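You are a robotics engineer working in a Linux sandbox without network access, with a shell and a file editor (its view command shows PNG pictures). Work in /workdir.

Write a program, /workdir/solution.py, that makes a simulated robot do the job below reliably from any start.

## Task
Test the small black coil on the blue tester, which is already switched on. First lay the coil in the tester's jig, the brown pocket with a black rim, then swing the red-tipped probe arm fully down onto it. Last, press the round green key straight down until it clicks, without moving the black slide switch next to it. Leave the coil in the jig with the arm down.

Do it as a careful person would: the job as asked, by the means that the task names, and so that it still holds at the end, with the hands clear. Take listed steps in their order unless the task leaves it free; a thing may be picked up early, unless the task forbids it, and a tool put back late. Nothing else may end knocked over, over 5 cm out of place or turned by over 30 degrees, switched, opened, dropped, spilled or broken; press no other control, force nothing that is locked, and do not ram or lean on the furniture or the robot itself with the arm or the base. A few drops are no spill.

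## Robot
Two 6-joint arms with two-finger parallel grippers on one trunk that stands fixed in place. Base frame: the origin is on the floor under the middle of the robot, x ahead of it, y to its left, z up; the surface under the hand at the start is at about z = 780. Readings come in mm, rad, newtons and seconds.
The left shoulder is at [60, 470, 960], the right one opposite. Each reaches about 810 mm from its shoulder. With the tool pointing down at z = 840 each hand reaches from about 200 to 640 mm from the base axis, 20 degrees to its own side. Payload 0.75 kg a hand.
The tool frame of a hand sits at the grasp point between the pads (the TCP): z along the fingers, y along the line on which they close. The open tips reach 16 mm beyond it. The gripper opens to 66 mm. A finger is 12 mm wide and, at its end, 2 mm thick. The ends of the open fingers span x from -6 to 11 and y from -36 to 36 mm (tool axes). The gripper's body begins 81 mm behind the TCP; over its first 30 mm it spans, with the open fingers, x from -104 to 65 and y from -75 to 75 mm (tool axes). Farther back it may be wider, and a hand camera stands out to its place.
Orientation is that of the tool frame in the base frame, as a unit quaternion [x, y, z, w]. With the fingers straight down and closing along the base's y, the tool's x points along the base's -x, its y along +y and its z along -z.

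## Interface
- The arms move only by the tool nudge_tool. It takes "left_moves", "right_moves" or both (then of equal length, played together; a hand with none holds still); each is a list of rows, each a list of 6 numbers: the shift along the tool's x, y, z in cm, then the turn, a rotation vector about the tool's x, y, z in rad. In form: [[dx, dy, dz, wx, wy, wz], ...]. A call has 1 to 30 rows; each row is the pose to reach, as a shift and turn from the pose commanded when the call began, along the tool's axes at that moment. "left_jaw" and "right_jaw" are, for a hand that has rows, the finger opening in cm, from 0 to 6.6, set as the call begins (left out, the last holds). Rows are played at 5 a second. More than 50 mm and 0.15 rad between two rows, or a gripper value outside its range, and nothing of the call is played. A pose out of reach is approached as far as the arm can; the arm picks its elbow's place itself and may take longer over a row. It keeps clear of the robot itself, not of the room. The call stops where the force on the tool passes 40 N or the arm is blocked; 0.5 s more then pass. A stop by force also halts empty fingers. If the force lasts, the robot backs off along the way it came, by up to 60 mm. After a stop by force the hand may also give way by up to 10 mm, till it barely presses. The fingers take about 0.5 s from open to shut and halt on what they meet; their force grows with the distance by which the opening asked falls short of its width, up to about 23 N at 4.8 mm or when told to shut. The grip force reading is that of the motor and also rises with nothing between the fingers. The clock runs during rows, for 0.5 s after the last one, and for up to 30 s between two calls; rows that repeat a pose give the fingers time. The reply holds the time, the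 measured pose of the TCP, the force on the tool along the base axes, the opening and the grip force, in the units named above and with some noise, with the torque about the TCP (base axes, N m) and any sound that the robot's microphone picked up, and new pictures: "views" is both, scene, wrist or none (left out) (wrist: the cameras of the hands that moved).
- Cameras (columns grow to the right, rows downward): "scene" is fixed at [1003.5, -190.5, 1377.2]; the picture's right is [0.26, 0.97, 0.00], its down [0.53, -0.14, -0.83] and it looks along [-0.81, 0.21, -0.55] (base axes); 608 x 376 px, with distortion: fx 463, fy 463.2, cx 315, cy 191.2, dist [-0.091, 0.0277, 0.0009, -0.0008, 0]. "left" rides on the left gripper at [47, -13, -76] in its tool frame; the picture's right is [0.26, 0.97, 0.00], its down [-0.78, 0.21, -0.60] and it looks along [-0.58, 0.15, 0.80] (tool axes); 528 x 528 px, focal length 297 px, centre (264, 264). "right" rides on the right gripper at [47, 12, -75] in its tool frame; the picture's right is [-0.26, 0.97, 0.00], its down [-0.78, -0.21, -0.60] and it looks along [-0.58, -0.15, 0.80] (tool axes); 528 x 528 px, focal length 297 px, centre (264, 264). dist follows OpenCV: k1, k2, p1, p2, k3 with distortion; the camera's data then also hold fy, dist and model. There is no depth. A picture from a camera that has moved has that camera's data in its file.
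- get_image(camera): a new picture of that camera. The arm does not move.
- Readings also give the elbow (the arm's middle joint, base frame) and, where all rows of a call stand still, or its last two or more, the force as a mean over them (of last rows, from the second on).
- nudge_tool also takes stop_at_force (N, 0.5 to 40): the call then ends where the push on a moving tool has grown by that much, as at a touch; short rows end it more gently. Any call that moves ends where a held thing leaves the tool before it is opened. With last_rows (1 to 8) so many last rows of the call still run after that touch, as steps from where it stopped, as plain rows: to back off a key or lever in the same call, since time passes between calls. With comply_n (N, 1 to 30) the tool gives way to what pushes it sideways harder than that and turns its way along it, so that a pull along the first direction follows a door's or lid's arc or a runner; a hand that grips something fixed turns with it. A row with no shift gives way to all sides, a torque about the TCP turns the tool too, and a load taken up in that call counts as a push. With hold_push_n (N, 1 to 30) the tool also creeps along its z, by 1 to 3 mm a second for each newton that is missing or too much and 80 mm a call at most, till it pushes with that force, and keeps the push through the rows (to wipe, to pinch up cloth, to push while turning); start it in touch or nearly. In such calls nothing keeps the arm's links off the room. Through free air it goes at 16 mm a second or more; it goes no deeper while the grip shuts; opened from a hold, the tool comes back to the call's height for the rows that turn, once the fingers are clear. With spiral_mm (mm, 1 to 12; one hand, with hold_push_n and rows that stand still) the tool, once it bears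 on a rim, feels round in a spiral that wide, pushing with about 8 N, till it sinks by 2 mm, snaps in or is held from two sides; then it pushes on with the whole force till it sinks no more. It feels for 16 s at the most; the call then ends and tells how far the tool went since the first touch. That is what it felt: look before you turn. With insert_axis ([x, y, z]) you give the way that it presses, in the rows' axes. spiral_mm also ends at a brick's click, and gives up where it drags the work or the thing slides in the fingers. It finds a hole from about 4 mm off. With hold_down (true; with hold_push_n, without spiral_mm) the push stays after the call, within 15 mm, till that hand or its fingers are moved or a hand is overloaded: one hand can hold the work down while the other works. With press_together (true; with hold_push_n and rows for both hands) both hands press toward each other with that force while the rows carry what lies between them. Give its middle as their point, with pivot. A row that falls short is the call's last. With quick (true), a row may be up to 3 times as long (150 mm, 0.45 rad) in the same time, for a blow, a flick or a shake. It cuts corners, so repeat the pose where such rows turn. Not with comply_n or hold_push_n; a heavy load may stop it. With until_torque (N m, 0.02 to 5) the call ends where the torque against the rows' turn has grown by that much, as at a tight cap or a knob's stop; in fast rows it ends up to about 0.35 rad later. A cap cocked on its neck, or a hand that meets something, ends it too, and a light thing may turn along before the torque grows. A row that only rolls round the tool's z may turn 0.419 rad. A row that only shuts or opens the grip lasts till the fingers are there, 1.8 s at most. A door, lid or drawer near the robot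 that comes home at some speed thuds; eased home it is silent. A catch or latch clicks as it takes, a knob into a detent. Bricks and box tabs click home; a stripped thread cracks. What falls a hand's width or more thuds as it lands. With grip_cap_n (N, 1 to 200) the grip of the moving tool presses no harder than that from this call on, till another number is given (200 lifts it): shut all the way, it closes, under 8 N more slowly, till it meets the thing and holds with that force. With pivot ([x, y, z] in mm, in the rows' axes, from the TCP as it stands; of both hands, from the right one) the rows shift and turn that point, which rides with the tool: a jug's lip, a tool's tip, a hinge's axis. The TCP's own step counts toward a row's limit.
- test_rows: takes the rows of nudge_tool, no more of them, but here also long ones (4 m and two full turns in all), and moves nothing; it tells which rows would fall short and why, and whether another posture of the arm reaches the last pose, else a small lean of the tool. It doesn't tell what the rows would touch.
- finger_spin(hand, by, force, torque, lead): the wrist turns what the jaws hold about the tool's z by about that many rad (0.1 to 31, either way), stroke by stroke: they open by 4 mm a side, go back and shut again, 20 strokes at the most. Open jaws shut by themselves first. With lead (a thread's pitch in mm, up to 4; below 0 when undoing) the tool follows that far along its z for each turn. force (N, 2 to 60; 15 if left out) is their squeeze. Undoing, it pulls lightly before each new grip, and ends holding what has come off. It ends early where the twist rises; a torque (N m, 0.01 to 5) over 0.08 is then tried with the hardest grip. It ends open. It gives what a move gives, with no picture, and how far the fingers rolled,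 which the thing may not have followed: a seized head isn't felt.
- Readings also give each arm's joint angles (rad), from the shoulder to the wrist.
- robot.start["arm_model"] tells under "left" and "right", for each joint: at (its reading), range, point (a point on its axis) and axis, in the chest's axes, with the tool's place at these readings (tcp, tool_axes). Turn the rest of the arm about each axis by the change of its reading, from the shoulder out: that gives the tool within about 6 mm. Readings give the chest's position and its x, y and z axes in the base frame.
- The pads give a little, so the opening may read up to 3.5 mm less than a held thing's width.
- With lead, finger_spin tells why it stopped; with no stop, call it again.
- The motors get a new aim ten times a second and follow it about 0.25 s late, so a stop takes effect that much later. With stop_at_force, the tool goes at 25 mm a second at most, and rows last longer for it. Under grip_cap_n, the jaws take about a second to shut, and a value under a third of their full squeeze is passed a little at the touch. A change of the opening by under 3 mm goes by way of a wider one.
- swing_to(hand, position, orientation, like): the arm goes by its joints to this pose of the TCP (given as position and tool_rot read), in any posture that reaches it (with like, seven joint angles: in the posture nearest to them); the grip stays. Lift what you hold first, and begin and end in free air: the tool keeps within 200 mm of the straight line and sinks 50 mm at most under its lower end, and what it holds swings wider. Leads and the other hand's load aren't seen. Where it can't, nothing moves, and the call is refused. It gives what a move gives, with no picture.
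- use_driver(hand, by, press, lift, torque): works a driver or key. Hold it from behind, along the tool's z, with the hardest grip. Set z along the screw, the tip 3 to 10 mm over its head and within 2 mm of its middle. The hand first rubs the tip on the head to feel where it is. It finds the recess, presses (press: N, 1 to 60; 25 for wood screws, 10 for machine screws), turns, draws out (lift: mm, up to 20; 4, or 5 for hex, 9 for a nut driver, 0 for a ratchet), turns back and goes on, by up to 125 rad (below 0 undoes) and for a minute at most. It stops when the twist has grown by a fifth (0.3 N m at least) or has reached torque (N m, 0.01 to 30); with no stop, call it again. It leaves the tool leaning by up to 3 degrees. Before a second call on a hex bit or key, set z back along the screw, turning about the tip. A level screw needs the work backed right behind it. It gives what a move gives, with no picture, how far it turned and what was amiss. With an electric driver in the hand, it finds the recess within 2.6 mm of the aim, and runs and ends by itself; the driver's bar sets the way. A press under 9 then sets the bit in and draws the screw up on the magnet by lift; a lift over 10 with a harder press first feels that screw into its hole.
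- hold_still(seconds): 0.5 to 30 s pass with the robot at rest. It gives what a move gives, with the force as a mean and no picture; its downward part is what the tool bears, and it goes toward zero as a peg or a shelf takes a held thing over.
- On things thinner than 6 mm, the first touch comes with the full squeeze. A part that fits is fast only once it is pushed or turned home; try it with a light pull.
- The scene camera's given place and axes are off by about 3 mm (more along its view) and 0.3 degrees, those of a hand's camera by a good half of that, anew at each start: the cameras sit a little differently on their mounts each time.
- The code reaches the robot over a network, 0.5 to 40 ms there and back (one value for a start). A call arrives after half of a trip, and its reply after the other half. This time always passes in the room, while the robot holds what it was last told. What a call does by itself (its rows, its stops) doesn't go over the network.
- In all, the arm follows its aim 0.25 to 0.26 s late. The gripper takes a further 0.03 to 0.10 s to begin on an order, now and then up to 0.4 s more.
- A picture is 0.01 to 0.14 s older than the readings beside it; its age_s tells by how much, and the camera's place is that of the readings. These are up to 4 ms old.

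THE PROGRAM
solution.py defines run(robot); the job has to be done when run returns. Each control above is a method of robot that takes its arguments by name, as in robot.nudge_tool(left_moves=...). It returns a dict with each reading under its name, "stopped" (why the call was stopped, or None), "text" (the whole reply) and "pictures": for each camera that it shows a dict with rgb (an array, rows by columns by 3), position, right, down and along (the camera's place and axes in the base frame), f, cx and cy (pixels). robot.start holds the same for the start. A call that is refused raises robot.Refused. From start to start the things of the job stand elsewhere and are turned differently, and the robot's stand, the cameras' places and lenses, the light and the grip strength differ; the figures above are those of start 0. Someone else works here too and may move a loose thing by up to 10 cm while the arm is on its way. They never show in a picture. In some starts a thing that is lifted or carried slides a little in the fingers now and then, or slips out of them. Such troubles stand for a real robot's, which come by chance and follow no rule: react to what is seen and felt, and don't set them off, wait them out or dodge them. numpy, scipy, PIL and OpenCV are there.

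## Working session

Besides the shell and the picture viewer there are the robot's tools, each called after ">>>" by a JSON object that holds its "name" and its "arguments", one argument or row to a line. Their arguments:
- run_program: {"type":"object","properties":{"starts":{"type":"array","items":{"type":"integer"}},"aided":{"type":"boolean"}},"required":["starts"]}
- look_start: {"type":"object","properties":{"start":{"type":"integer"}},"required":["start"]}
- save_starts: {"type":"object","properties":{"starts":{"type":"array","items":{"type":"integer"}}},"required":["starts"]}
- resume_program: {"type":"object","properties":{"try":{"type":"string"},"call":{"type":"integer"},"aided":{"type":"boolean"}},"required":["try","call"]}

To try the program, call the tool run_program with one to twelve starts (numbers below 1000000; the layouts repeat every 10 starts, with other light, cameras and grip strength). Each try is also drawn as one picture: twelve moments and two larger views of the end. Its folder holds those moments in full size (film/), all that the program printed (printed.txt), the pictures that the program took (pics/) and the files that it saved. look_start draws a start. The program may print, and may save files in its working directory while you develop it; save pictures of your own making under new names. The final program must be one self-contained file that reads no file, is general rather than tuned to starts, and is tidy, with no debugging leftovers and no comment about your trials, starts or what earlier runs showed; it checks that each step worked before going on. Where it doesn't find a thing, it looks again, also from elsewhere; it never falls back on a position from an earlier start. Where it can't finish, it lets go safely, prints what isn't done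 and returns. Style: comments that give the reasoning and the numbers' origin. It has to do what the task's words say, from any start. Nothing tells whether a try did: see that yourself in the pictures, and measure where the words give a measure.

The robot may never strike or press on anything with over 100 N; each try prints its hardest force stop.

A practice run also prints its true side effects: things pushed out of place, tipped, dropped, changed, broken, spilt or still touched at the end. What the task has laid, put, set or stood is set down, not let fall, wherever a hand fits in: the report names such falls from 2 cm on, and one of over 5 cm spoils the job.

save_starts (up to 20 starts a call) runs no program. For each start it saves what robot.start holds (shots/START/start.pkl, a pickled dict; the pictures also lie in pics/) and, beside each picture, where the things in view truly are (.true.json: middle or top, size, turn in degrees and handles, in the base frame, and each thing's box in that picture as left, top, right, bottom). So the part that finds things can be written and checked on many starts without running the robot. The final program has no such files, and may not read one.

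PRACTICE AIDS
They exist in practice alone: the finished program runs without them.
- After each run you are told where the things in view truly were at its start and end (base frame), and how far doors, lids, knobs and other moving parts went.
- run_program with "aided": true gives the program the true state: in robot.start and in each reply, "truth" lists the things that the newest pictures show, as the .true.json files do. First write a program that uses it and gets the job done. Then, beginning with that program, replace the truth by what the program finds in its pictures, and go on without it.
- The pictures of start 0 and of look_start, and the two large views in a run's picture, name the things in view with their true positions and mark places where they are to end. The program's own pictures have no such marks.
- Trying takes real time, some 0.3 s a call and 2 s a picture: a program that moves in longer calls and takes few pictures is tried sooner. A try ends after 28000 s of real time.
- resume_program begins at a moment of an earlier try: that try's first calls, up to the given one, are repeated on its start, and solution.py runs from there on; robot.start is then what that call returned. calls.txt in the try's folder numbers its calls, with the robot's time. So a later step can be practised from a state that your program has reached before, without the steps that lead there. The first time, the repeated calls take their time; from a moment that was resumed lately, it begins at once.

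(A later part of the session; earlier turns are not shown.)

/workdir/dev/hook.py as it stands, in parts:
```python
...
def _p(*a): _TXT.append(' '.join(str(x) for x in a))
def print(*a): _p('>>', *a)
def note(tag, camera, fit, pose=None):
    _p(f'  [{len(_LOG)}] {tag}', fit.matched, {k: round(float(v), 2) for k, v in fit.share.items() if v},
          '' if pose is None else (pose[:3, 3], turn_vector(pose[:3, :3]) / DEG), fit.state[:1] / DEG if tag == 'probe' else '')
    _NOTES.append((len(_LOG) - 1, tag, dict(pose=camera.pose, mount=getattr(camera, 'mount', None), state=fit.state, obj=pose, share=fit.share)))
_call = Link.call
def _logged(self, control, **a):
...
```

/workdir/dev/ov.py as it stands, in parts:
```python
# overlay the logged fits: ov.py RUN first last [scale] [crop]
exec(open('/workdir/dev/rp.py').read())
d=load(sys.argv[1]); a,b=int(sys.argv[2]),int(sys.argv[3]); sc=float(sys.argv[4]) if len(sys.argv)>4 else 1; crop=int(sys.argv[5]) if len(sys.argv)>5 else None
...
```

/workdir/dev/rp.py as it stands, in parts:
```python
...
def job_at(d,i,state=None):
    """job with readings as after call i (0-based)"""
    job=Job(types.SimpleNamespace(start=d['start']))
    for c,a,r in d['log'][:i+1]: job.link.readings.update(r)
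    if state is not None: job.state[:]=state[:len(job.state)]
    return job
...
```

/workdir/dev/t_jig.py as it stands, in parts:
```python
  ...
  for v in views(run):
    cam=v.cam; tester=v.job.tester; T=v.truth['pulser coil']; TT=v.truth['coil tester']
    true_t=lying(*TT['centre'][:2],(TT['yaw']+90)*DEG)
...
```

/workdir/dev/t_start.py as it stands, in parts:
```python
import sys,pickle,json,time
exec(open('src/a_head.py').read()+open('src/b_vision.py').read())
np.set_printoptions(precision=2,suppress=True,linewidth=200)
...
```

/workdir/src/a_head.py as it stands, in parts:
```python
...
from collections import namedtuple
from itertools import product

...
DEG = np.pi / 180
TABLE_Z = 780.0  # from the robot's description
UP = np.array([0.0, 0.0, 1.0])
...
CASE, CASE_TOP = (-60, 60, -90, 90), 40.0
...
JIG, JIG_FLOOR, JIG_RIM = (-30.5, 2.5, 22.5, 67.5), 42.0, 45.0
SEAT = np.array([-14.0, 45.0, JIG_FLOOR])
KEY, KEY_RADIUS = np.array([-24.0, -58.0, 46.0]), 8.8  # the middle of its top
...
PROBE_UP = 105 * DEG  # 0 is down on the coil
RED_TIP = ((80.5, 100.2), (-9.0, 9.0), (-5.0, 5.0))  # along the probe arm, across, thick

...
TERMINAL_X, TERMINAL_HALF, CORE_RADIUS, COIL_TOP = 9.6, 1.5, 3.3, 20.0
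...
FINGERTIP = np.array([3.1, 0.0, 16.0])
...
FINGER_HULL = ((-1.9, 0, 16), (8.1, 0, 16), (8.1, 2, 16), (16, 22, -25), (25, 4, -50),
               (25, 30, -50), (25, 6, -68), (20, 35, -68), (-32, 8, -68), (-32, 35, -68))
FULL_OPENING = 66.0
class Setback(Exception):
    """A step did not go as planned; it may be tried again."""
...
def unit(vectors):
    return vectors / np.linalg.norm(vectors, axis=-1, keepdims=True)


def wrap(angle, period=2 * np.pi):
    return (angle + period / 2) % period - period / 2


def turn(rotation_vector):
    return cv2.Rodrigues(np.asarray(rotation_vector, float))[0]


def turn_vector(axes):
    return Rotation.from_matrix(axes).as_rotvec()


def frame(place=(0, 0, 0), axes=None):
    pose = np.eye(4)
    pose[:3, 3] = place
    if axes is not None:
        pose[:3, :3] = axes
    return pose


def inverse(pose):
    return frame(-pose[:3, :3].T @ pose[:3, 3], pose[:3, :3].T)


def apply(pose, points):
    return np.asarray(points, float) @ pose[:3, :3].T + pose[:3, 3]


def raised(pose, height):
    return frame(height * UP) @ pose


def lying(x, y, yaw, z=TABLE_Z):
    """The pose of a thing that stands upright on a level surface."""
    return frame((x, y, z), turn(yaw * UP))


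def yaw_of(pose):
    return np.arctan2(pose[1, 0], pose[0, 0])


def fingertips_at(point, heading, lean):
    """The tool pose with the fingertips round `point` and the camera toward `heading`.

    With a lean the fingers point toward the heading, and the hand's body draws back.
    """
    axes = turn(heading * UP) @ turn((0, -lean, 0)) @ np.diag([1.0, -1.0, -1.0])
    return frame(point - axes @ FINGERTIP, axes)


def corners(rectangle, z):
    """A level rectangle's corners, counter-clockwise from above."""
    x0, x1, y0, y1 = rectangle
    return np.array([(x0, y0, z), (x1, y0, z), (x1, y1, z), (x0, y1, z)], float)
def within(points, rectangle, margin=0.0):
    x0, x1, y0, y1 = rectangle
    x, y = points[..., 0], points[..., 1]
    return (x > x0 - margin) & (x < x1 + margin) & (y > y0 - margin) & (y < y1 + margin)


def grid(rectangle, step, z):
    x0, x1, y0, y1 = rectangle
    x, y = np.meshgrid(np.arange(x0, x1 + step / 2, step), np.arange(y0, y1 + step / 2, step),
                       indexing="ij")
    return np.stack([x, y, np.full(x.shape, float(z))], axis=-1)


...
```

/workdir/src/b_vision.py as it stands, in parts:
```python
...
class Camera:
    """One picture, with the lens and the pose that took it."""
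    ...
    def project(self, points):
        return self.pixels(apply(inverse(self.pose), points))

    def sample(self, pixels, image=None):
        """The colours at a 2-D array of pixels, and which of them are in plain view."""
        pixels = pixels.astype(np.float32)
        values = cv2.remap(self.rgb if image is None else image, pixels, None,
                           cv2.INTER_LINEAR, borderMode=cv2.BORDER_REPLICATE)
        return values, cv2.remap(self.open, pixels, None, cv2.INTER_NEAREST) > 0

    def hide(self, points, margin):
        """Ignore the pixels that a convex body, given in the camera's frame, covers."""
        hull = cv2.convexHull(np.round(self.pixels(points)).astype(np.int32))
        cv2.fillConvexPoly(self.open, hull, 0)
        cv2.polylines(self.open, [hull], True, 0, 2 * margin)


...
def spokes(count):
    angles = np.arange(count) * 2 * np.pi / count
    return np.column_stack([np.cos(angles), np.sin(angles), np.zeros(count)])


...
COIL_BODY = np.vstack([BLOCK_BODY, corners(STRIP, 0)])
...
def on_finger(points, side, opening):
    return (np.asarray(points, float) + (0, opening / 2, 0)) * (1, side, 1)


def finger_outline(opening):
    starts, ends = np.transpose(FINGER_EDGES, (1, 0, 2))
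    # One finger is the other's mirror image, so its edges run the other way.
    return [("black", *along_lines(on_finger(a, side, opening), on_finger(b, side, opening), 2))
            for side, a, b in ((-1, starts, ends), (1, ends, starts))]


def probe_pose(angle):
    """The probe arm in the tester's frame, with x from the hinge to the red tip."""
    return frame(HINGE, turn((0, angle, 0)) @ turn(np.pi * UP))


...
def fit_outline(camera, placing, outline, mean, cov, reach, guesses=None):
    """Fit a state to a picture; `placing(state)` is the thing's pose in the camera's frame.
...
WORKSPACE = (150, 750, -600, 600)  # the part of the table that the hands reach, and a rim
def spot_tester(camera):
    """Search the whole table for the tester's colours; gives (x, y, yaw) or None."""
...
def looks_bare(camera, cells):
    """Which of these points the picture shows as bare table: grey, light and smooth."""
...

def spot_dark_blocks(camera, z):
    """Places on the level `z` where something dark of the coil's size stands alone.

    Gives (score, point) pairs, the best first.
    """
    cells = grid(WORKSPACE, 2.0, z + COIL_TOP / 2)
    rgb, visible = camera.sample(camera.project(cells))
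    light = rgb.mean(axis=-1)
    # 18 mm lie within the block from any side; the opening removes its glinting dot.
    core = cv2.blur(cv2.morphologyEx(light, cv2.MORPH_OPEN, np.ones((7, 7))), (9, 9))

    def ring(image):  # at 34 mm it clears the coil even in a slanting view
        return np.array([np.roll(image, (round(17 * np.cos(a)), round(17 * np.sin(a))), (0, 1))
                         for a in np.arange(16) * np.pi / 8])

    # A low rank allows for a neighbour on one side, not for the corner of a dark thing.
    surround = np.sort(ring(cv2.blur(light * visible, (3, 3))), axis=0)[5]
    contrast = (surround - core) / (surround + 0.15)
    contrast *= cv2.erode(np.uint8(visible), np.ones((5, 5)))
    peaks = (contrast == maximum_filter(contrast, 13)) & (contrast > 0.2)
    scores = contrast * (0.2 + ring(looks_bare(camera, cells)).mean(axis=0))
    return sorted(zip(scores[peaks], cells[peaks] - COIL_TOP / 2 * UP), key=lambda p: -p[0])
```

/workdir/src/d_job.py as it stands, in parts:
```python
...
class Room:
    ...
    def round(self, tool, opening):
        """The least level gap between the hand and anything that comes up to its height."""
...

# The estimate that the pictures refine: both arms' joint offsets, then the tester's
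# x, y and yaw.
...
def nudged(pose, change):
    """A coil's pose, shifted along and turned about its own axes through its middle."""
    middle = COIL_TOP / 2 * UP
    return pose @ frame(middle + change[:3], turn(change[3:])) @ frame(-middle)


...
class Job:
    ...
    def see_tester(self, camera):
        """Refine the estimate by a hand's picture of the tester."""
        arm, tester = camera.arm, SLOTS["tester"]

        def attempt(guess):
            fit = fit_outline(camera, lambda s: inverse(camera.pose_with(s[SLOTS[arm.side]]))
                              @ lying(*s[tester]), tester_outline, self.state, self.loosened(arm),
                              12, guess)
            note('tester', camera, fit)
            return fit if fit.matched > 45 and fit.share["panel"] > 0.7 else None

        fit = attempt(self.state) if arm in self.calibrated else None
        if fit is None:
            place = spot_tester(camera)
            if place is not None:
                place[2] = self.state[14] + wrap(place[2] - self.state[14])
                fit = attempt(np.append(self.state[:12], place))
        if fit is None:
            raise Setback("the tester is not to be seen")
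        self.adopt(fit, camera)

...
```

View /workdir/dev/m.png

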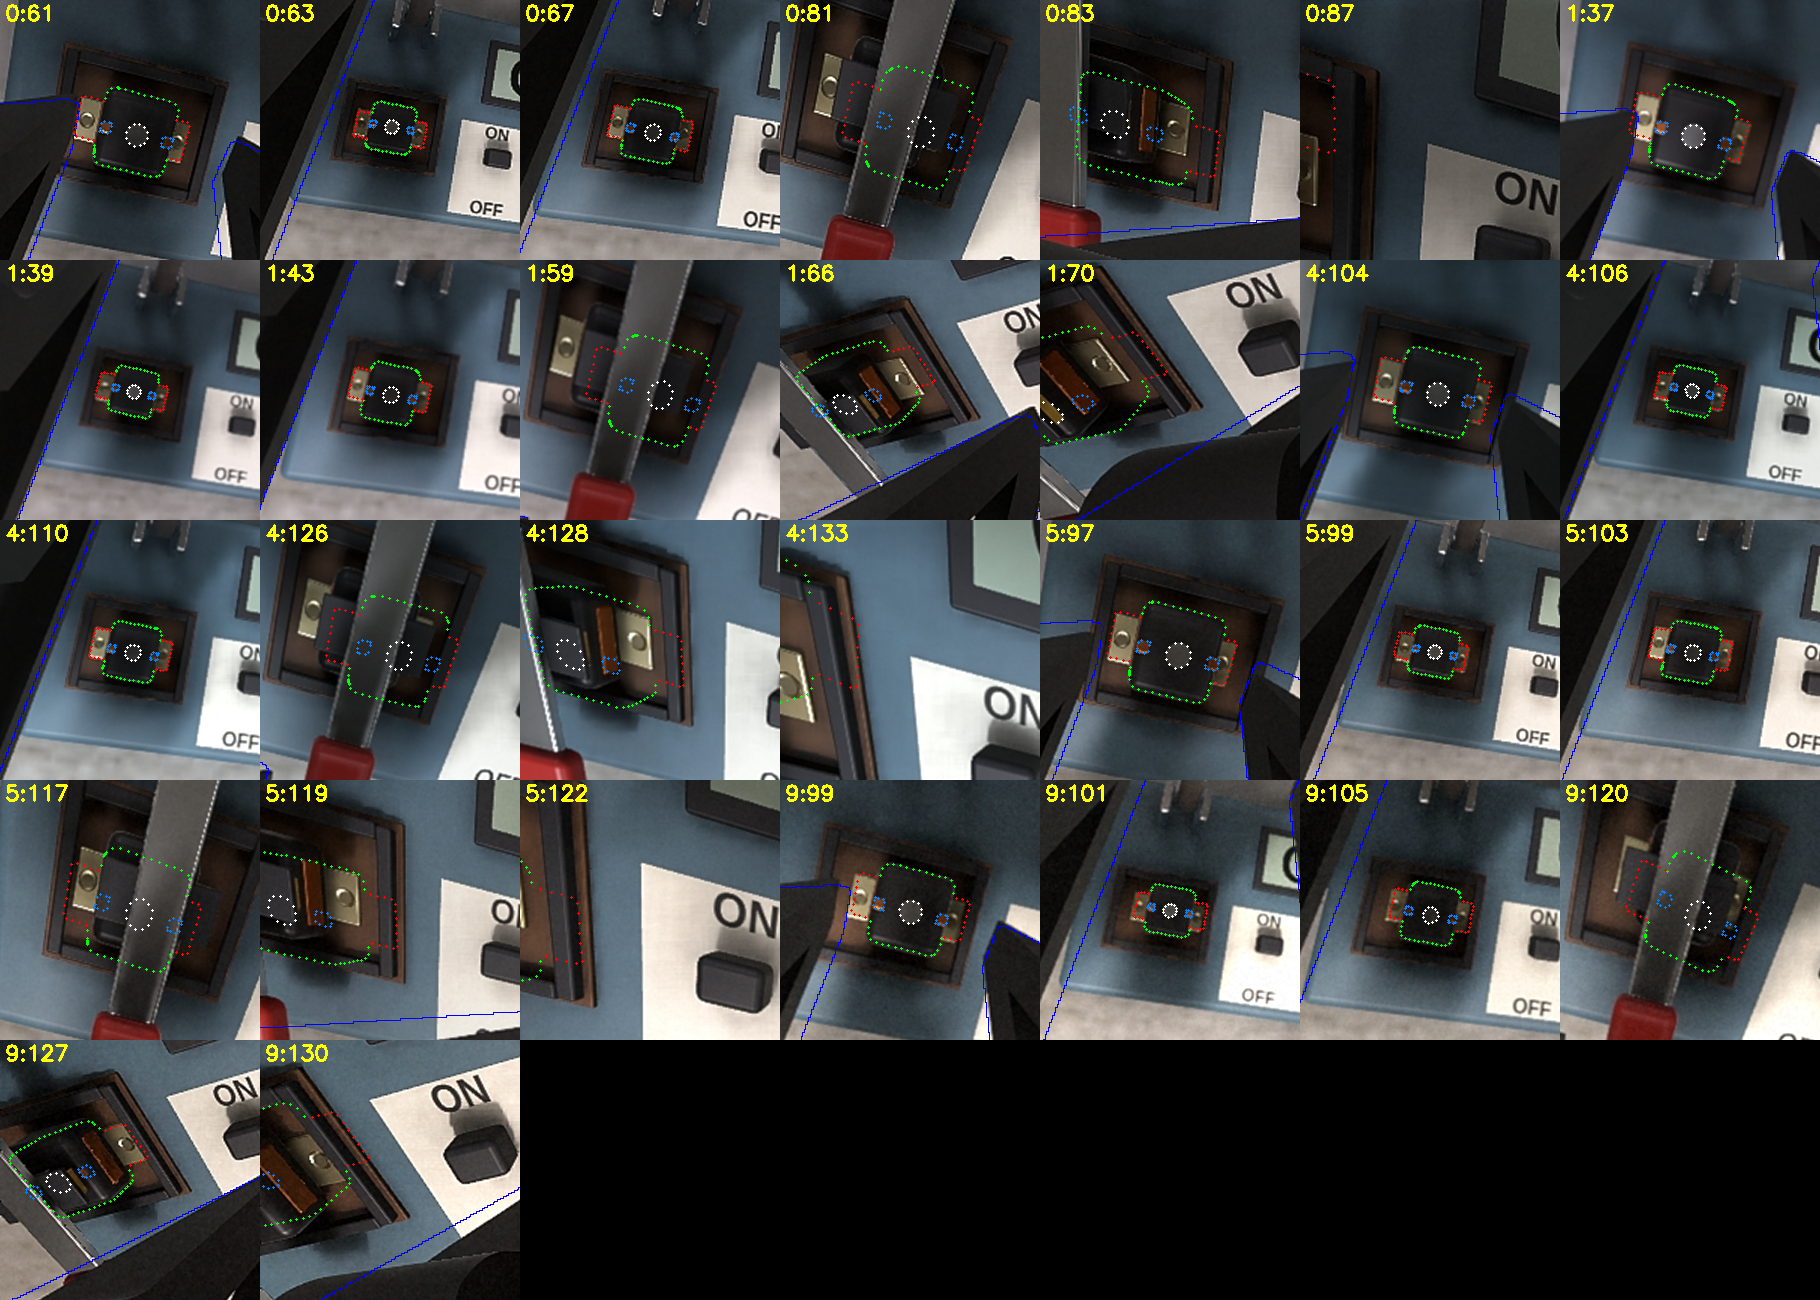

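```bash
cd /workdir && python3 - <<'EOF'
p='src/a_head.py'; s=open(p).read()
s=s.replace("RED_TIP = ((80.5, 100.2), (-9.0, 9.0), (-5.0, 5.0))  # along the probe arm, across, thick","RED_TIP = ((80.5, 100.2), (-9.0, 9.0), (-3.4, 6.6))  # along the probe arm, across, thick")
s=s.replace('''def yaw_of(pose):
    return np.arctan2(pose[1, 0], pose[0, 0])
''','''def yaw_of(pose):
    return np.arctan2(pose[1, 0], pose[0, 0])


def apart(first, second):
    """The level distance between two points."""
    return np.hypot(first[0] - second[0], first[1] - second[1])


def between(first, last):
    """Upright poses from one to the other, some 20 mm or 0.2 rad apart."""
    shift, swing = last[:3, 3] - first[:3, 3], wrap(yaw_of(last) - yaw_of(first))
    count = int(2 + max(np.linalg.norm(shift) / 20, abs(swing) / 0.2))
    return [frame(first[:3, 3] + part * shift, turn((yaw_of(first) + part * swing) * UP))
            for part in np.linspace(0, 1, count)]
''')
open(p,'w').write(s)

p='src/b_vision.py'; s=open(p).read()
a=s.index("def spot_dark_blocks")
s=s[:a]+'''def spot_dark_blocks(camera):
    """Points of the table where something dark of the coil's size stands, the best first."""
    cells = grid(WORKSPACE, 2.0, TABLE_Z + COIL_TOP / 2)
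    rgb, visible = camera.sample(camera.project(cells))
    light = rgb.mean(axis=-1)
    # 18 mm lie within the block from any side; the opening removes its glinting core.
    block = cv2.blur(cv2.morphologyEx(light, cv2.MORPH_OPEN, np.ones((7, 7))), (9, 9))

    def ring(image):  # at 34 mm it clears the coil even in a slanting view
        return np.array([np.roll(image, shift, (0, 1))
                         for shift in np.round(17 * spokes(16)[:, :2]).astype(int)])

    # A low rank allows for a neighbour on one side, not for the corner of a dark thing.
    surround = np.sort(ring(cv2.blur(light * visible, (3, 3))), axis=0)[5]
    contrast = (surround - block) / (surround + 0.15)
    contrast *= cv2.erode(np.uint8(visible), np.ones((5, 5)))
    peaks = (contrast == maximum_filter(contrast, 13)) & (contrast > 0.2)
    scores = contrast * (0.2 + ring(looks_bare(camera, cells)).mean(axis=0))
    return list(cells[peaks][np.argsort(-scores[peaks])] - COIL_TOP / 2 * UP)


'''
open(p,'w').write(s)
EOF
cat > src/c_arm.py <<'EOF'
# ----------------------------------------------------------------------------- arms

JOINTS = [0, 1, 3, 4, 5, 6]  # the third of the seven readings is no joint on these arms
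# Measured by moving to and fro: each joint's stiffness (N m/rad), and the torque that
# the readings show while it creeps forward or backward against its friction (N m).
# Uncorrected, that friction leaves the tool up to 20 mm off in height.
STIFFNESS = np.array([150.0, 145.0, 190.0, 80.0, 75.0, 15.0])
FRICTION_FORWARD = np.array([-0.3, -1.85, -1.55, -0.09, -0.31, -0.03])
FRICTION_BACKWARD = np.array([0.3, 3.3, 2.0, 0.09, 0.31, 0.03])
WRIST = np.array([0.0, 0.0, -200.0])  # in the tool frame, from the arm model
# The links span 606 mm. Nearer to that, friction alone reads as the 40 N of a force stop.
WRIST_REACH = 589.0
# Heights for the fingertips: over the open cartons, and over the tallest thing, a bottle.
CLEAR_Z, TRAVEL_Z = TABLE_Z + 120, TABLE_Z + 240


class Link:
    """Passes calls to the robot; keeps the newest readings and all that was heard."""

    def __init__(self, robot):
        self.robot = robot
        self.readings = dict(robot.start)
        self.heard = ""

    def call(self, control, **arguments):
        reply = getattr(self.robot, control)(**arguments)
        self.readings.update(reply)
        self.heard += str(reply.get("heard", ""))
        return reply

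    def picture(self, camera):
        return self.call("get_image", camera=camera)["pictures"][camera]


class Arm:
    """One arm, moved in true poses: those of its joint readings plus `offsets`."""

    def __init__(self, link, side, offsets):
        self.link, self.side, self.offsets = link, side, offsets
        start = link.robot.start
        model = start["arm_model"][side]
        chest = frame(start["chest position"], np.transpose(start["chest axes"]))
        self.rest = np.array(model["at"])[JOINTS]
        self.limits = np.array(model["range"])[JOINTS]
        self.points = apply(chest, model["point"])[JOINTS]
        self.axes = unit(np.array(model["axis"])[JOINTS] @ chest[:3, :3].T)
        self.tool = chest @ frame(model["tcp"], turn(turn_vector(np.transpose(model["tool_axes"]))))
        self.shoulder = self.points[1]
        self.mount_error = None  # of the hand camera's place, in the tool frame
        # Rows count from the commanded pose, which no reading tells. It is kept track of
        # exactly; only after a stop is it a mean over the landings since.
        self.commanded, self.landings = self.joints(), np.inf

    def read(self, name):
        return np.array(self.link.readings[f"{self.side}_{name}"])

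    @property
    def opening(self):
        return float(self.read("gripper_width"))

    def chain(self, joints):
        """The tool's pose at these joint angles, and the joints' axes and points."""
        motion, axes, points = np.eye(4), [], []
        for axis, point, angle in zip(self.axes, self.points, joints - self.rest):
            axes.append(motion[:3, :3] @ axis)
            points.append(apply(motion, point))
            rotation = turn(axis * angle)
            motion = motion @ frame(point - rotation @ point, rotation)
        return motion @ self.tool, np.array(axes), np.array(points)

    def forward(self, joints):
        return self.chain(joints)[0]

    def jacobian(self, joints, point=(0, 0, 0)):
        """How a point of the tool shifts and turns with each joint."""
        pose, axes, points = self.chain(joints)
        return np.vstack([np.cross(axes, apply(pose, point) - points).T, axes.T])

    def joints_for(self, pose, seed):
        joints = np.array(seed, float)
        for _ in range(40):
            now = self.forward(joints)
            error = np.append(pose[:3, 3] - now[:3, 3], turn_vector(pose[:3, :3] @ now[:3, :3].T))
            change = np.linalg.lstsq(self.jacobian(joints), error, rcond=None)[0]
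            if np.abs(change).max() < 1e-5:
                return joints
            joints += change * min(1, 0.3 / np.abs(change).max())
        return None

    def joints(self):
        """The joint readings, refined by the tool's pose, which is given more finely."""
        pose = frame(self.read("position"), Rotation.from_quat(self.read("tool_rot")).as_matrix())
        rough = self.read("joint angles")[JOINTS]
        fine = self.joints_for(pose, rough)
        return rough if fine is None else fine

    def pose(self):
        return self.forward(self.joints() + self.offsets)

    def posture(self, pose, spare=15.0):
        """The joint angles that reach a pose with the elbow up, or None.

        A plan leaves `spare` mm of reach, and as many 1/75 rad at the joints' stops,
        for the corrections that the pictures will bring.
        """
        wrist = apply(pose, WRIST)
        if not 220 + spare < np.linalg.norm(wrist - self.shoulder) < WRIST_REACH - spare:
            return None
        seed = self.rest.copy()
        seed[0] += self.axes[0, 2] * wrap(self.bearing(wrist) - self.bearing(apply(self.tool, WRIST)))
        twist = self.forward(seed)[:3, :3].T @ pose[:3, :3]
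        seed[5] += np.arctan2(twist[1, 0], twist[0, 0]) * np.sign(self.axes[5] @ self.tool[:3, 2])
        joints = self.joints_for(pose, seed)
        if joints is None:
            return None
        joints[5] = wrap(joints[5])
        margin = min(np.min(joints - self.limits[:, 0]), np.min(self.limits[:, 1] - joints))
        return joints if margin > spare / 75 else None

    def bearing(self, point):
        return np.arctan2(point[1] - self.shoulder[1], point[0] - self.shoulder[0])

    def drawn_in(self, pose):
        """The pose, shifted level toward the shoulder as far as the reach demands."""
        out = apply(pose, WRIST) - self.shoulder
        allowed = np.sqrt(max((WRIST_REACH - 14) ** 2 - out[2] ** 2, 0))
        excess = max(0, 1 - allowed / np.linalg.norm(out[:2]))
        return frame((*(-excess * out[:2]), 0)) @ pose

    def path(self, poses, step):
        """True joint angles along straight lines through the poses, `step` mm apart."""
        path = [self.joints() + self.offsets]
        for pose in poses:
            first, last = path[-1], self.posture(pose, spare=0)
            if last is None:
                raise Setback(f"the {self.side} hand does not reach its goal")
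            start = self.forward(first)[:3, 3]
            count = int(1 + max(np.linalg.norm(pose[:3, 3] - start) / step,
                                np.abs(last - first).max() / 0.12))
            for part in np.arange(1, count + 1) / count:
                # Blending the joints turns the wrist the way round that its stops allow.
                blend = first + part * (last - first)
                on_line = frame(start + part * (pose[:3, 3] - start), self.forward(blend)[:3, :3])
                joints = self.joints_for(on_line if part == 1 else self.drawn_in(on_line), blend)
                path.append(blend if joints is None else joints)
        return np.array(path)

    def command(self, joints, change, push=0.0):
        """What to command so that the joints, moving by `change`, come to rest as given."""
        friction = np.where(change > 0, FRICTION_FORWARD, FRICTION_BACKWARD)
        # A joint that is to stay put is held in the middle of its dead band.
        friction = np.where(np.abs(change) < 3e-4, (FRICTION_FORWARD + FRICTION_BACKWARD) / 2,
                            friction)
        return joints - (friction + self.jacobian(joints, FINGERTIP)[2] / 1000 * push) / STIFFNESS

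    def play(self, commands, **options):
        """Send commanded joint angles as rows of poses."""
        rows = [self.forward(self.commanded)]
        for joints in commands:
            before = rows[-1]
            shift = inverse(before) @ self.forward(joints)
            rotation = turn_vector(shift[:3, :3])
            # A row may be 50 mm and 0.15 rad long.
            count = int(1 + max(np.linalg.norm(shift[:3, 3]) / 47, np.linalg.norm(rotation) / 0.14))
            rows += [before @ frame(shift[:3, 3] * k / count, turn(rotation * k / count))
                     for k in range(1, count + 1)]
        try:
            for first in range(0, len(rows) - 1, 20):  # 20 rows turn by less than half a turn
                shifts = [inverse(rows[first]) @ row for row in rows[first + 1:first + 21]]
                options[f"{self.side}_moves"] = [
                    np.append(shift[:3, 3] / 10, turn_vector(shift[:3, :3])).tolist()
                    for shift in shifts]
                stopped = self.link.call("nudge_tool", **options)["stopped"]
                if stopped:
                    raise Setback(f"the {self.side} arm was stopped: {stopped}")
        except (Setback, self.link.robot.Refused):
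            # The torques tell roughly where the command now lies; the readings put the
            # friction's force at the wrist.
            joints = self.joints()
            load = np.append(self.read("ft_force") / 1000, self.read("torque"))
            self.commanded = joints - self.jacobian(joints, WRIST).T @ load / STIFFNESS
            self.landings = 0
            raise
        self.commanded = commands[-1]

    def move(self, *poses, step=30.0, push=None):
        """Go through the poses, `step` mm a row; into a contact, with `push` N downward."""
        path = self.path(poses, step) - self.offsets
        pushes = np.linspace(0, push or 0, len(path))[1:]
        self.play([self.command(*row) for row in zip(path[1:], np.diff(path, axis=0), pushes)])
        if push is None:
            self.landings += 1
            self.commanded = self.commanded + (self.joints() - path[-1]) / self.landings

    def miss(self, pose):
        """How far the worse of the two fingertips is from where `pose` would put it."""
        tips = FINGERTIP + np.outer((-0.5, 0.5), (0, self.opening, 0))
        return np.linalg.norm(apply(pose, tips) - apply(self.pose(), tips), axis=1).max()

    def settle(self, pose, step=10.0):
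        """Move to within 3 mm of a pose; each call lands some 1.5 mm off along each axis."""
        for _ in range(5):
            if self.miss(pose) > 3:
                self.move(pose, step=step)

    def above(self, pose):
        """The poses by which the hand leaves a place upward."""
        z = apply(pose, FINGERTIP)[2]
        return [self.drawn_in(raised(pose, level - z)) for level in (CLEAR_Z, TRAVEL_Z)
                if level > z + 10]

    def travel(self, pose):
        """Go to a pose by way of the height at which nothing is in the way."""
        self.move(*self.above(self.pose()), *self.above(pose)[::-1], pose, step=40)

    def overview(self, point):
        """A high pose from which the camera sees a point, leaning out as far as need be."""
        bearing = self.bearing(point)
        for lean in np.arange(0, 31, 10) * DEG:
            # The fingers hide what lies beyond their tips; 6 degrees ahead is in the clear.
            back = (TRAVEL_Z - point[2]) * np.tan(lean + 6 * DEG)
            tips = (point[0] - back * np.cos(bearing), point[1] - back * np.sin(bearing), TRAVEL_Z)
            pose = fingertips_at(tips, bearing + np.pi, -lean)
            if self.posture(pose) is not None:
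                break
        return self.drawn_in(pose)

    def park(self):
        """Wait high on the arm's own side, out of the other's way and the cameras' view."""
        tips = (300, 0.8 * self.shoulder[1], TRAVEL_Z)
        pose = fingertips_at(tips, self.bearing(tips) + np.pi, 0)
        if self.miss(pose) > 40:
            self.travel(pose)

    def grip(self, opening, cap=200.0):
        """Set the fingers, pressing with `cap` N at most, and wait for them."""
        # They may start 0.5 s late and take a second under a cap.
        self.play([self.command(self.joints(), np.zeros(6))] * 6, grip_cap_n=cap,
                  **{f"{self.side}_jaw": opening / 10})

    def look(self):
        picture = self.link.picture(self.side)
        if self.mount_error is None:
            self.check_mount(Camera(picture))
        return HandCamera(self, picture)

    def check_mount(self, camera):
        """Find where the camera truly sits by the fingers' edges; it is some 2 mm off."""
        mount = inverse(self.forward(self.joints())) @ camera.pose
        fit = fit_outline(camera, lambda error: inverse(frame(error) @ mount),
                          lambda _: finger_outline(self.opening), np.zeros(3), np.eye(3) * 4, 5)
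        self.mount_error = fit.state if fit.share["black"] > 0.6 else np.zeros(3)


class HandCamera(Camera):
    """A hand camera's picture, put at the arm's true pose and with the fingers masked."""

    def __init__(self, arm, picture):
        super().__init__(picture)
        self.arm, self.joints = arm, arm.joints()
        self.mount = frame(arm.mount_error) @ inverse(arm.forward(self.joints)) @ self.pose
        self.pose = self.pose_with(arm.offsets)
        for side in (-1, 1):
            self.hide(apply(inverse(self.mount), on_finger(FINGER_HULL, side, arm.opening)), 3)

    def pose_with(self, offsets):
        return self.arm.forward(self.joints + offsets) @ self.mount


EOF
rm src/d_job.py
cat > src/d_estimate.py <<'EOF'
# ----------------------------------------------------------------- where things are

# The state that the pictures refine: both arms' joint offsets, then the tester's x, y
# and yaw. The offsets are of a few degrees, and vary a little with the posture.
SLOTS = {"left": slice(0, 6), "right": slice(6, 12), "tester": slice(12, 15)}
OFFSET_SPREAD = np.array([1.0, 1.0, 1.5, 2.0, 3.0, 2.5]) * DEG
OFFSET_DRIFT = np.array([0.1, 0.1, 0.15, 0.3, 0.3, 0.3]) * DEG
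ANY_YAW = np.arange(12) * 15 * DEG  # both ends of the coil look alike


def nudged(coil, change):
    """A coil's pose, shifted along and turned about its own axes through its middle."""
    middle = COIL_TOP / 2 * UP
    return coil @ frame(middle + change[:3], turn(change[3:])) @ frame(-middle)


def on_tester(coil):
    return coil[2, 3] > TABLE_Z + CASE_TOP / 2


def shows_coil(fit, kinds=("core", "copper", "black")):
    """The coil meets over 80 % of these edges on average, and other dark things 70 % at most."""
    return np.mean([fit.share[kind] for kind in kinds]) > 0.77


def shows_tester(fit):
    return fit.matched > 45 and fit.share["panel"] > 0.7


class Estimate:
    """What the pictures have told so far about the arms' offsets and the tester."""

    def __init__(self):
        self.state = np.zeros(15)
        self.cov = np.diag([*OFFSET_SPREAD, *OFFSET_SPREAD, 1, 1, 1]) ** 2
        self.tester_known = False
        self.calibrated = set()  # the arms whose cameras have seen the tester

    @property
    def tester(self):
        return lying(*self.state[SLOTS["tester"]])

    @property
    def seat(self):
        """The coil's pose in the jig."""
        return self.tester @ lying(*SEAT[:2], np.pi / 2, SEAT[2])

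    def off_seat(self, coil):
        """How far a coil's underside is from the seat: along the jig, across, and up."""
        return np.abs(apply(inverse(self.seat), coil[:3, 3]))

    def put_tester(self, place, spread):
        slots = SLOTS["tester"]
        self.state[slots] = place
        self.cov[slots], self.cov[:, slots] = 0, 0
        self.cov[slots, slots] = np.diag([spread, spread, spread / 6 * DEG]) ** 2
        self.tester_known = True

    def find_tester(self, camera, spread):
        """Search a picture for the tester, trusting the camera's pose to `spread` mm."""
        place = spot_tester(camera)
        if place is not None:
            fit = fit_outline(camera, lambda s: inverse(camera.pose) @ lying(*s), tester_outline,
                              place, np.diag([10, 10, 0.1]) ** 2, 8)
            self.put_tester(fit.state, spread)

    def drifted(self, arm):
        cov, slots = self.cov.copy(), SLOTS[arm.side]
        cov[slots, slots] += np.diag(OFFSET_DRIFT ** 2)
        return cov

    def adopt(self, fit, camera):
        self.state[:], self.cov = fit.state[:15], fit.cov[:15, :15]
        camera.pose = camera.pose_with(camera.arm.offsets)

    def see_tester(self, camera):
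        """Refine the estimate by a hand's picture of the tester."""
        arm, tester = camera.arm, SLOTS["tester"]

        def fit_from(place):
            return fit_outline(
                camera, lambda s: inverse(camera.pose_with(s[SLOTS[arm.side]])) @ lying(*s[tester]),
                tester_outline, self.state, self.drifted(arm), 14, [np.append(self.state[:12], place)])

        fit = fit_from(self.state[tester])
        place = None if shows_tester(fit) else spot_tester(camera)
        if place is not None:
            place[2] = self.state[14] + wrap(place[2] - self.state[14])
            # Unknown offsets explain up to 45 mm. Otherwise the tester has been moved.
            moved = arm in self.calibrated or apart(place, self.state[tester]) > 45
            if moved:
                self.put_tester(place, 15)
            fit = fit_from(place)
            if moved and shows_tester(fit) and apply(arm.pose(), FINGERTIP)[2] < TRAVEL_Z - 20:
                raise Setback("the tester is no longer where it was")
        note('tester', camera, fit)
        if not shows_tester(fit):
            self.tester_known = False
            raise Setback("the tester is not to be seen")
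        self.adopt(fit, camera)
        self.calibrated.add(arm)

    def see_coil(self, camera, near, reach, yaws=(-15 * DEG, 0, 15 * DEG)):
        """The pose of the coil, standing within `reach` mm of `near`, or None."""
        slots = SLOTS[camera.arm.side]
        cov = np.pad(self.drifted(camera.arm), (0, 6))
        # On the tester it may rest on the jig's rim, 3 mm high; on the table it is level.
        give = 1.5 if on_tester(near) else 0.4
        cov[15:, 15:] = np.diag([reach, reach, give, 2 * give * DEG, 2 * give * DEG, 1]) ** 2
        mean = np.append(self.state, np.zeros(6))
        fit = fit_outline(camera, lambda s: inverse(camera.pose_with(s[slots])) @ nudged(near, s[15:]),
                          coil_outline, mean, cov, reach, [np.append(mean[:-1], yaw) for yaw in yaws])
        coil = nudged(near, fit.state[15:])
        note('coil', camera, fit, coil)
        if on_tester(near):  # the block's black does not stand out against it
            found = (shows_coil(fit, ("core", "copper"))
                     and within(apply(inverse(self.tester), coil[:3, 3]), CASE))
        else:
            found = shows_coil(fit)
        if not found:
            return None
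        self.adopt(fit, camera)
        return lying(coil[0, 3], coil[1, 3], yaw_of(coil), coil[2, 3])

    def find_coil(self, camera):
        """Search a hand's picture for the coil, on the tester and on the table."""
        tiles = apply(self.tester, grid((-40, 40, -67.5, 67.5), 45, JIG_FLOOR).reshape(-1, 3))
        places = [(point, 25) for point in tiles] + [(p, 15) for p in spot_dark_blocks(camera)[:4]]
        for point, reach in places:
            if camera.sample(camera.project(point[None, None]))[1].all():
                coil = self.see_coil(camera, frame(point), reach, ANY_YAW)
                if coil is not None:
                    return coil
        return None

    def see_probe(self, camera):
        """The probe arm's angle, to about a degree, or None if its red tip does not show."""
        fit = fit_outline(
            camera, lambda s: inverse(camera.pose) @ self.tester @ probe_pose(s[0]) @ frame(s[1:]),
            red_tip_outline, np.array([PROBE_UP / 2, 0, 0, 0]), np.diag([2, 0.5, 1, 0.5]) ** 2, 5,
            [np.array([angle, 0, 0, 0]) for angle in np.linspace(0, PROBE_UP, 22)])
        note('probe', camera, fit)
        return fit.state[0] if fit.share["red"] > 0.75 and fit.matched > 15 else None


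def see_held(camera, held):
    """Measure how the coil sits in the fingers, given how it last did, and mask it."""
    across = np.abs(held[1, :3])  # the pads fix it along this axis, and leave it to turn about it
    spread = np.append(4 - 3 * across, (2 + 3 * across) * DEG)
    fit = fit_outline(camera, lambda s: inverse(camera.mount) @ nudged(held, s), coil_outline,
                      np.zeros(6), np.diag(spread) ** 2, 9)
    note('held', camera, fit, nudged(held, fit.state))
    if shows_coil(fit):
        held = nudged(held, fit.state)
    camera.hide(apply(inverse(camera.mount) @ held, COIL_BODY), 4)
    return held


EOF
cat > src/e_plan.py <<'EOF'
# ------------------------------------------------------------------------- planning

MAP_STEP = 5.0
MAP = grid(WORKSPACE, MAP_STEP, TABLE_Z)
PLATFORM_X, PLATFORM_TOP = 185.0, 110.0  # the robot's own stand, in the scene picture

GRIP_OPENING = 40.0  # 8 mm a side round the block
# Upright, the hand's body would meet the raised probe arm. With the camera toward the
# hinge and this lean it clears it by 30 mm, and the camera looks down into the jig.
JIG_LEAN = 20 * DEG
# The coil is carried as low as the way allows, so that it would not fall far: over the
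# bare table, over the tester's controls, or over the cartons. It may slide down by SLIDE.
CARRY_HEIGHTS, SLIDE = (22.0, 68.0, 125.0), 10.0
THRESHOLD = (-105.0, 45.0)  # on the table before the jig: 33 mm from the coil to the case

# The hand closes on the coil's sides for a `turn` of 0 or 180 degrees from the coil's
# axis to the hand's heading, and on its ends for 90 or 270.
Grip = namedtuple("Grip", "arm turn lean")
# The coil is carried `height` over the table to `goal`; from there into the jig, if so said.
Plan = namedtuple("Plan", "grip height goal into_jig")


def gripping(grip, coil):
    # Low on the block; on its ends, 4 mm over the strip's rivets and the jig's rim.
    height = 5.5 + 1.5 * abs(np.sin(grip.turn))
    return fingertips_at(coil[:3, 3] + height * UP, yaw_of(coil) + grip.turn, grip.lean)


def facing(grip, pose, tester):
    """The coil at this place, turned so that the hand's camera is toward the hinge."""
    return frame(pose[:3, 3], turn((yaw_of(tester) - grip.turn) * UP))


def at_height(pose, height):
    return raised(pose, TABLE_Z + height - pose[2, 3])


def distances(cells):
    """For each cell of the map, the distance to the nearest of these."""
    return MAP_STEP * cv2.distanceTransform(np.uint8(~cells), cv2.DIST_L2, 5)


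def cell_of(points):
    cells = np.round((points - MAP[0, 0])[..., :2] / MAP_STEP)
    return tuple(np.clip(cells, 0, np.array(MAP.shape[:2]) - 1).astype(int).T)


class Room:
    """What stands on the table, to judge how much room a pose leaves the hand."""

    def __init__(self, cameras, tester, coil):
        # A cell that any picture shows as bare is bare; specks of dirt do not count.
        bare = np.any([looks_bare(camera, MAP) for camera in cameras], axis=0)
        bare |= np.linalg.norm(MAP[..., :2] - coil[:2, 3], axis=-1) < 28
        clutter = cv2.morphologyEx(np.uint8(~bare), cv2.MORPH_OPEN, np.ones((3, 3))) > 0
        # Toward the robot the table ends in a low, straight lip, with nothing beyond.
        rows = (~clutter).mean(axis=1)
        off = (rows < 0.3 * rows.max()) & (np.arange(len(rows)) < rows.argmax())
        edge = MAP[np.flatnonzero(off).max(initial=0), 0, 0]
        local = apply(inverse(tester), MAP)
        self.footing = distances(clutter | (MAP[..., 0] <= edge) | within(local, CASE))
        # Whatever is unknown is taken to be as high as the open cartons.
        self.layers = [(height, distances(cells)) for height, cells in (
            (10, MAP[..., 0] <= edge),
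            (PLATFORM_TOP, MAP[..., 0] <= PLATFORM_X),
            (97, clutter & (MAP[..., 0] > edge + 15) & ~within(local, CASE, 12)),
            (CASE_TOP - 2, within(local, CASE)),
            (50, within(local, (-35, -12, -68, -5))),  # the key and the slide switch
            (80, within(local, (28, 52, 33, 57))),  # the hinge
            (175, within(local, (40, 72, 34, 56))))]  # the raised probe arm

    def round_discs(self, centres, radii):
        """The least level gap from these discs to whatever comes within 5 mm of their height."""
        cells = cell_of(centres)
        return min(np.where(centres[:, 2] < TABLE_Z + height + 5, gaps[cells] - radii, 99).min()
                   for height, gaps in self.layers)

    def round_hand(self, tool, opening):
        # Discs (tool x, y, z, radius) that cover fingers, rail, camera and motor housing.
        discs = np.array([(x, side * (opening / 2 + y), z, radius) for side in (-1, 1)
                          for x, y, z, radius in ((3, 1, 16, 5), (0, 8, -14, 12), (0, 15, -45, 22))]
                         + [(0, y, -81, 25) for y in (-55, 0, 55)]
                         + [(47, 0, -66, 25), (-50, 0, -81, 22), (-82, 0, -81, 22)])
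        return self.round_discs(apply(tool, discs[:, :3]), discs[:, 3])

    def round_load(self, grip, coil):
        return min(self.round_hand(gripping(grip, coil), 24),
                   self.round_discs(coil[None, :3, 3] - SLIDE * UP, 20))


class Planner:
    """Chooses how to take the coil, and where to carry it."""

    def __init__(self, room, tester, arms, placer):
        self.room, self.tester, self.arms, self.placer = room, tester, arms, placer

    def gap(self, grip, coil, spare=15.0):
        """The room round the open hand at the coil; none if the arm does not get there."""
        tool = gripping(grip, coil)
        if grip.arm.posture(raised(tool, 25), spare) is None:
            return -np.inf
        return self.room.round_hand(tool, GRIP_OPENING)

    def height(self, grip, coil, goal):
        """The lowest clear carrying height, or None if the wrist's stop is in the way."""
        ends = [grip.arm.posture(grip.arm.drawn_in(gripping(grip, pose))) for pose in (coil, goal)]
        if ends[0] is None or ends[1] is None or abs(ends[1][5] - ends[0][5]) > np.pi:
            return None
        for height in CARRY_HEIGHTS:
            gaps = [self.room.round_load(grip, at_height(pose, height)) for pose in between(coil, goal)]
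            # A tight start need only not get tighter.
            if min(gaps) >= min(8, gaps[0] - 2) and gaps[-1] > 0:
                return height
        return None

    def insertion(self, coil, least_gap, spare):
        """A plan by which the hand at the jig takes the coil straight there, or None."""
        grips = [Grip(self.placer, turn_, JIG_LEAN) for turn_ in (90 * DEG, 270 * DEG)]
        for grip in sorted(grips, key=lambda g: abs(wrap(yaw_of(coil) + g.turn - yaw_of(self.tester)))):
            if self.gap(grip, coil, spare) > least_gap:
                start = coil if on_tester(coil) else self.tester @ frame((*THRESHOLD, 0))
                goal = facing(grip, start, self.tester)
                height = CARRY_HEIGHTS[1] if on_tester(coil) else self.height(grip, coil, goal)
                if height is not None:
                    return Plan(grip, height, goal, True)
        return None

    def grips(self, coil):
        """The grips that take the coil as it stands, the best first."""
        options = []
        for arm, quarter, lean in product(self.arms, range(4), (0, 20 * DEG)):
            grip = Grip(arm, quarter * np.pi / 2, lean)
            gap = self.gap(grip, coil)
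            if gap > -5:  # the discs are some 5 mm fatter than the hand
                # 25 mm of room are plenty; then upright, mid-range and on the sides is best.
                roll = arm.posture(raised(gripping(grip, coil), 25))[5]
                options.append((min(gap, 25) - 20 * lean - abs(roll) - 2 * (quarter % 2), grip))
        return [grip for _, grip in sorted(options, key=lambda option: -option[0])]

    def handovers(self, grip, coil):
        """Plans to set the coil down where the hand at the jig takes it with ease."""
        threshold = apply(self.tester, (*THRESHOLD, 0))
        points = MAP[::4, ::4][self.room.footing[::4, ::4] > 40]
        points = [point for point in points if apart(point, threshold) < 250]
        # Near the straight way, and rather near its start, where the giver has reach to spare.
        for point in sorted(points, key=lambda p: 1.1 * apart(p, coil[:3, 3]) + apart(p, threshold)):
            # The taker's heading is best between the tester's and its own bearing.
            heading = yaw_of(self.tester) + 0.3 * wrap(self.placer.bearing(point) - yaw_of(self.tester))
            yaw = yaw_of(coil) + wrap(heading + np.pi / 2 - yaw_of(coil), np.pi)
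            for swing in (0, 25 * DEG, -25 * DEG, np.pi):
                goal = lying(*point[:2], yaw + swing)
                taken = self.gap(grip, goal, 25) > 15 and self.insertion(goal, 18, 35)
                height = self.height(grip, coil, goal) if taken else None
                if height is not None:
                    yield height + taken.height, Plan(grip, height, goal, False)
                    break

    def plan(self, coil):
        plan = self.insertion(coil, 0 if on_tester(coil) else 6, 15)
        if plan is not None:
            return plan
        for grip in self.grips(coil):
            options = list(islice(self.handovers(grip, coil), 15))
            if options:
                return min(options, key=lambda option: option[0])[1]
        raise Setback("no hand has the room and the reach to move the coil")


EOF
cat > src/f_job.py <<'EOF'
# -------------------------------------------------------------------------- the job

# Views that together cover all that the hands reach.
SURVEY = [np.array([x, y, TABLE_Z]) for x, y in (
    (330, -200), (300, 0), (330, 200), (520, 300), (520, 0), (520, -300), (280, -400), (280, 400))]
# The jig leaves the coil 3.5 mm a side along it and 4.5 across, and its rim is 3 mm high.
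# The fingers open only on a coil well within that.
IN_JIG, CENTRED = np.array([3.4, 4.4, 2.2]), np.array([2.2, 3.0])
RELEASE_OPENING = 34.0  # keeps the fingertips inside the jig's rim
ROUNDS = 16  # the job takes five without setbacks


class Job:
    def __init__(self, robot):
        self.link, self.estimate = Link(robot), Estimate()
        self.arms = [Arm(self.link, side, self.estimate.state[SLOTS[side]])
                     for side in ("left", "right")]
        self.arm = None  # the one that has the table to itself
        self.grip = self.held = None  # how it holds the coil, and the coil's pose in the hand
        self.trail = []  # the coil's poses since it was taken up
        self.last_seen = []
        self.seated = self.probe_down = self.pressed = False

    def to_do(self):
        """The steps that are not done, in their order."""
        steps = ((self.seated, self.lay_coil, "the coil is not in the jig"),
                 (self.probe_down, self.lower_probe, "the probe arm is not down on the coil"),
                 (self.pressed, self.press_key, "the green key is not pressed"))
        return [(step, lack) for done, step, lack in steps if not done]

    # ---- taking turns and looking

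    def nearest(self, point):
        return min(self.arms, key=lambda arm: apart(arm.shoulder, point))

    @property
    def placer(self):
        return self.nearest(self.estimate.seat[:3, 3])

    def look_over(self, arm, point):
        """Give an arm the table, and take a picture of a point from high up."""
        if self.arm is not arm:
            for other in self.arms:
                if other is not arm:
                    other.park()
            self.arm = arm
        if arm.opening < FULL_OPENING - 5:
            arm.grip(FULL_OPENING)
        arm.travel(arm.overview(point))
        return arm.look()

    def look_over_tester(self, arm):
        """This picture calibrates the arm, so it comes before all else that the arm does."""
        camera = self.look_over(arm, apply(self.estimate.tester, CASE_TOP * UP))
        self.estimate.see_tester(camera)
        return camera

    def find_tester(self):
        self.estimate.find_tester(Camera(self.link.picture("scene")), spread=6)
        for point in SURVEY:
            if self.estimate.tester_known:
                return
            self.estimate.find_tester(self.look_over(self.nearest(point), point), spread=20)
        if not self.estimate.tester_known:
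            raise Setback("the tester is nowhere to be seen")

    def find_coil(self):
        """Look at likely places, then all over the table. Gives the coil and the pictures."""
        views, ready = [Camera(self.link.picture("scene"))], None
        likely = [point for point in spot_dark_blocks(views[0])
                  if not within(apply(inverse(self.estimate.tester), point), CASE)][:3]
        for point in self.last_seen + likely + SURVEY:
            # A leaning hand reaches 620 mm from its shoulder; the one at the jig goes first.
            arm = self.placer if apart(point, self.placer.shoulder) < 620 else self.nearest(point)
            if arm is not ready:
                views.append(self.look_over_tester(arm))
                ready, angle = arm, self.estimate.see_probe(views[-1])
                if angle is not None and angle < PROBE_UP - 15 * DEG:
                    self.swing_probe(PROBE_UP)
                    raise Setback("the probe arm was in the way and had to be raised")
            views.append(self.look_over(arm, point))
            coil = self.estimate.find_coil(views[-1])
            if coil is not None:
                self.last_seen = [coil[:3, 3]]
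                return coil, views
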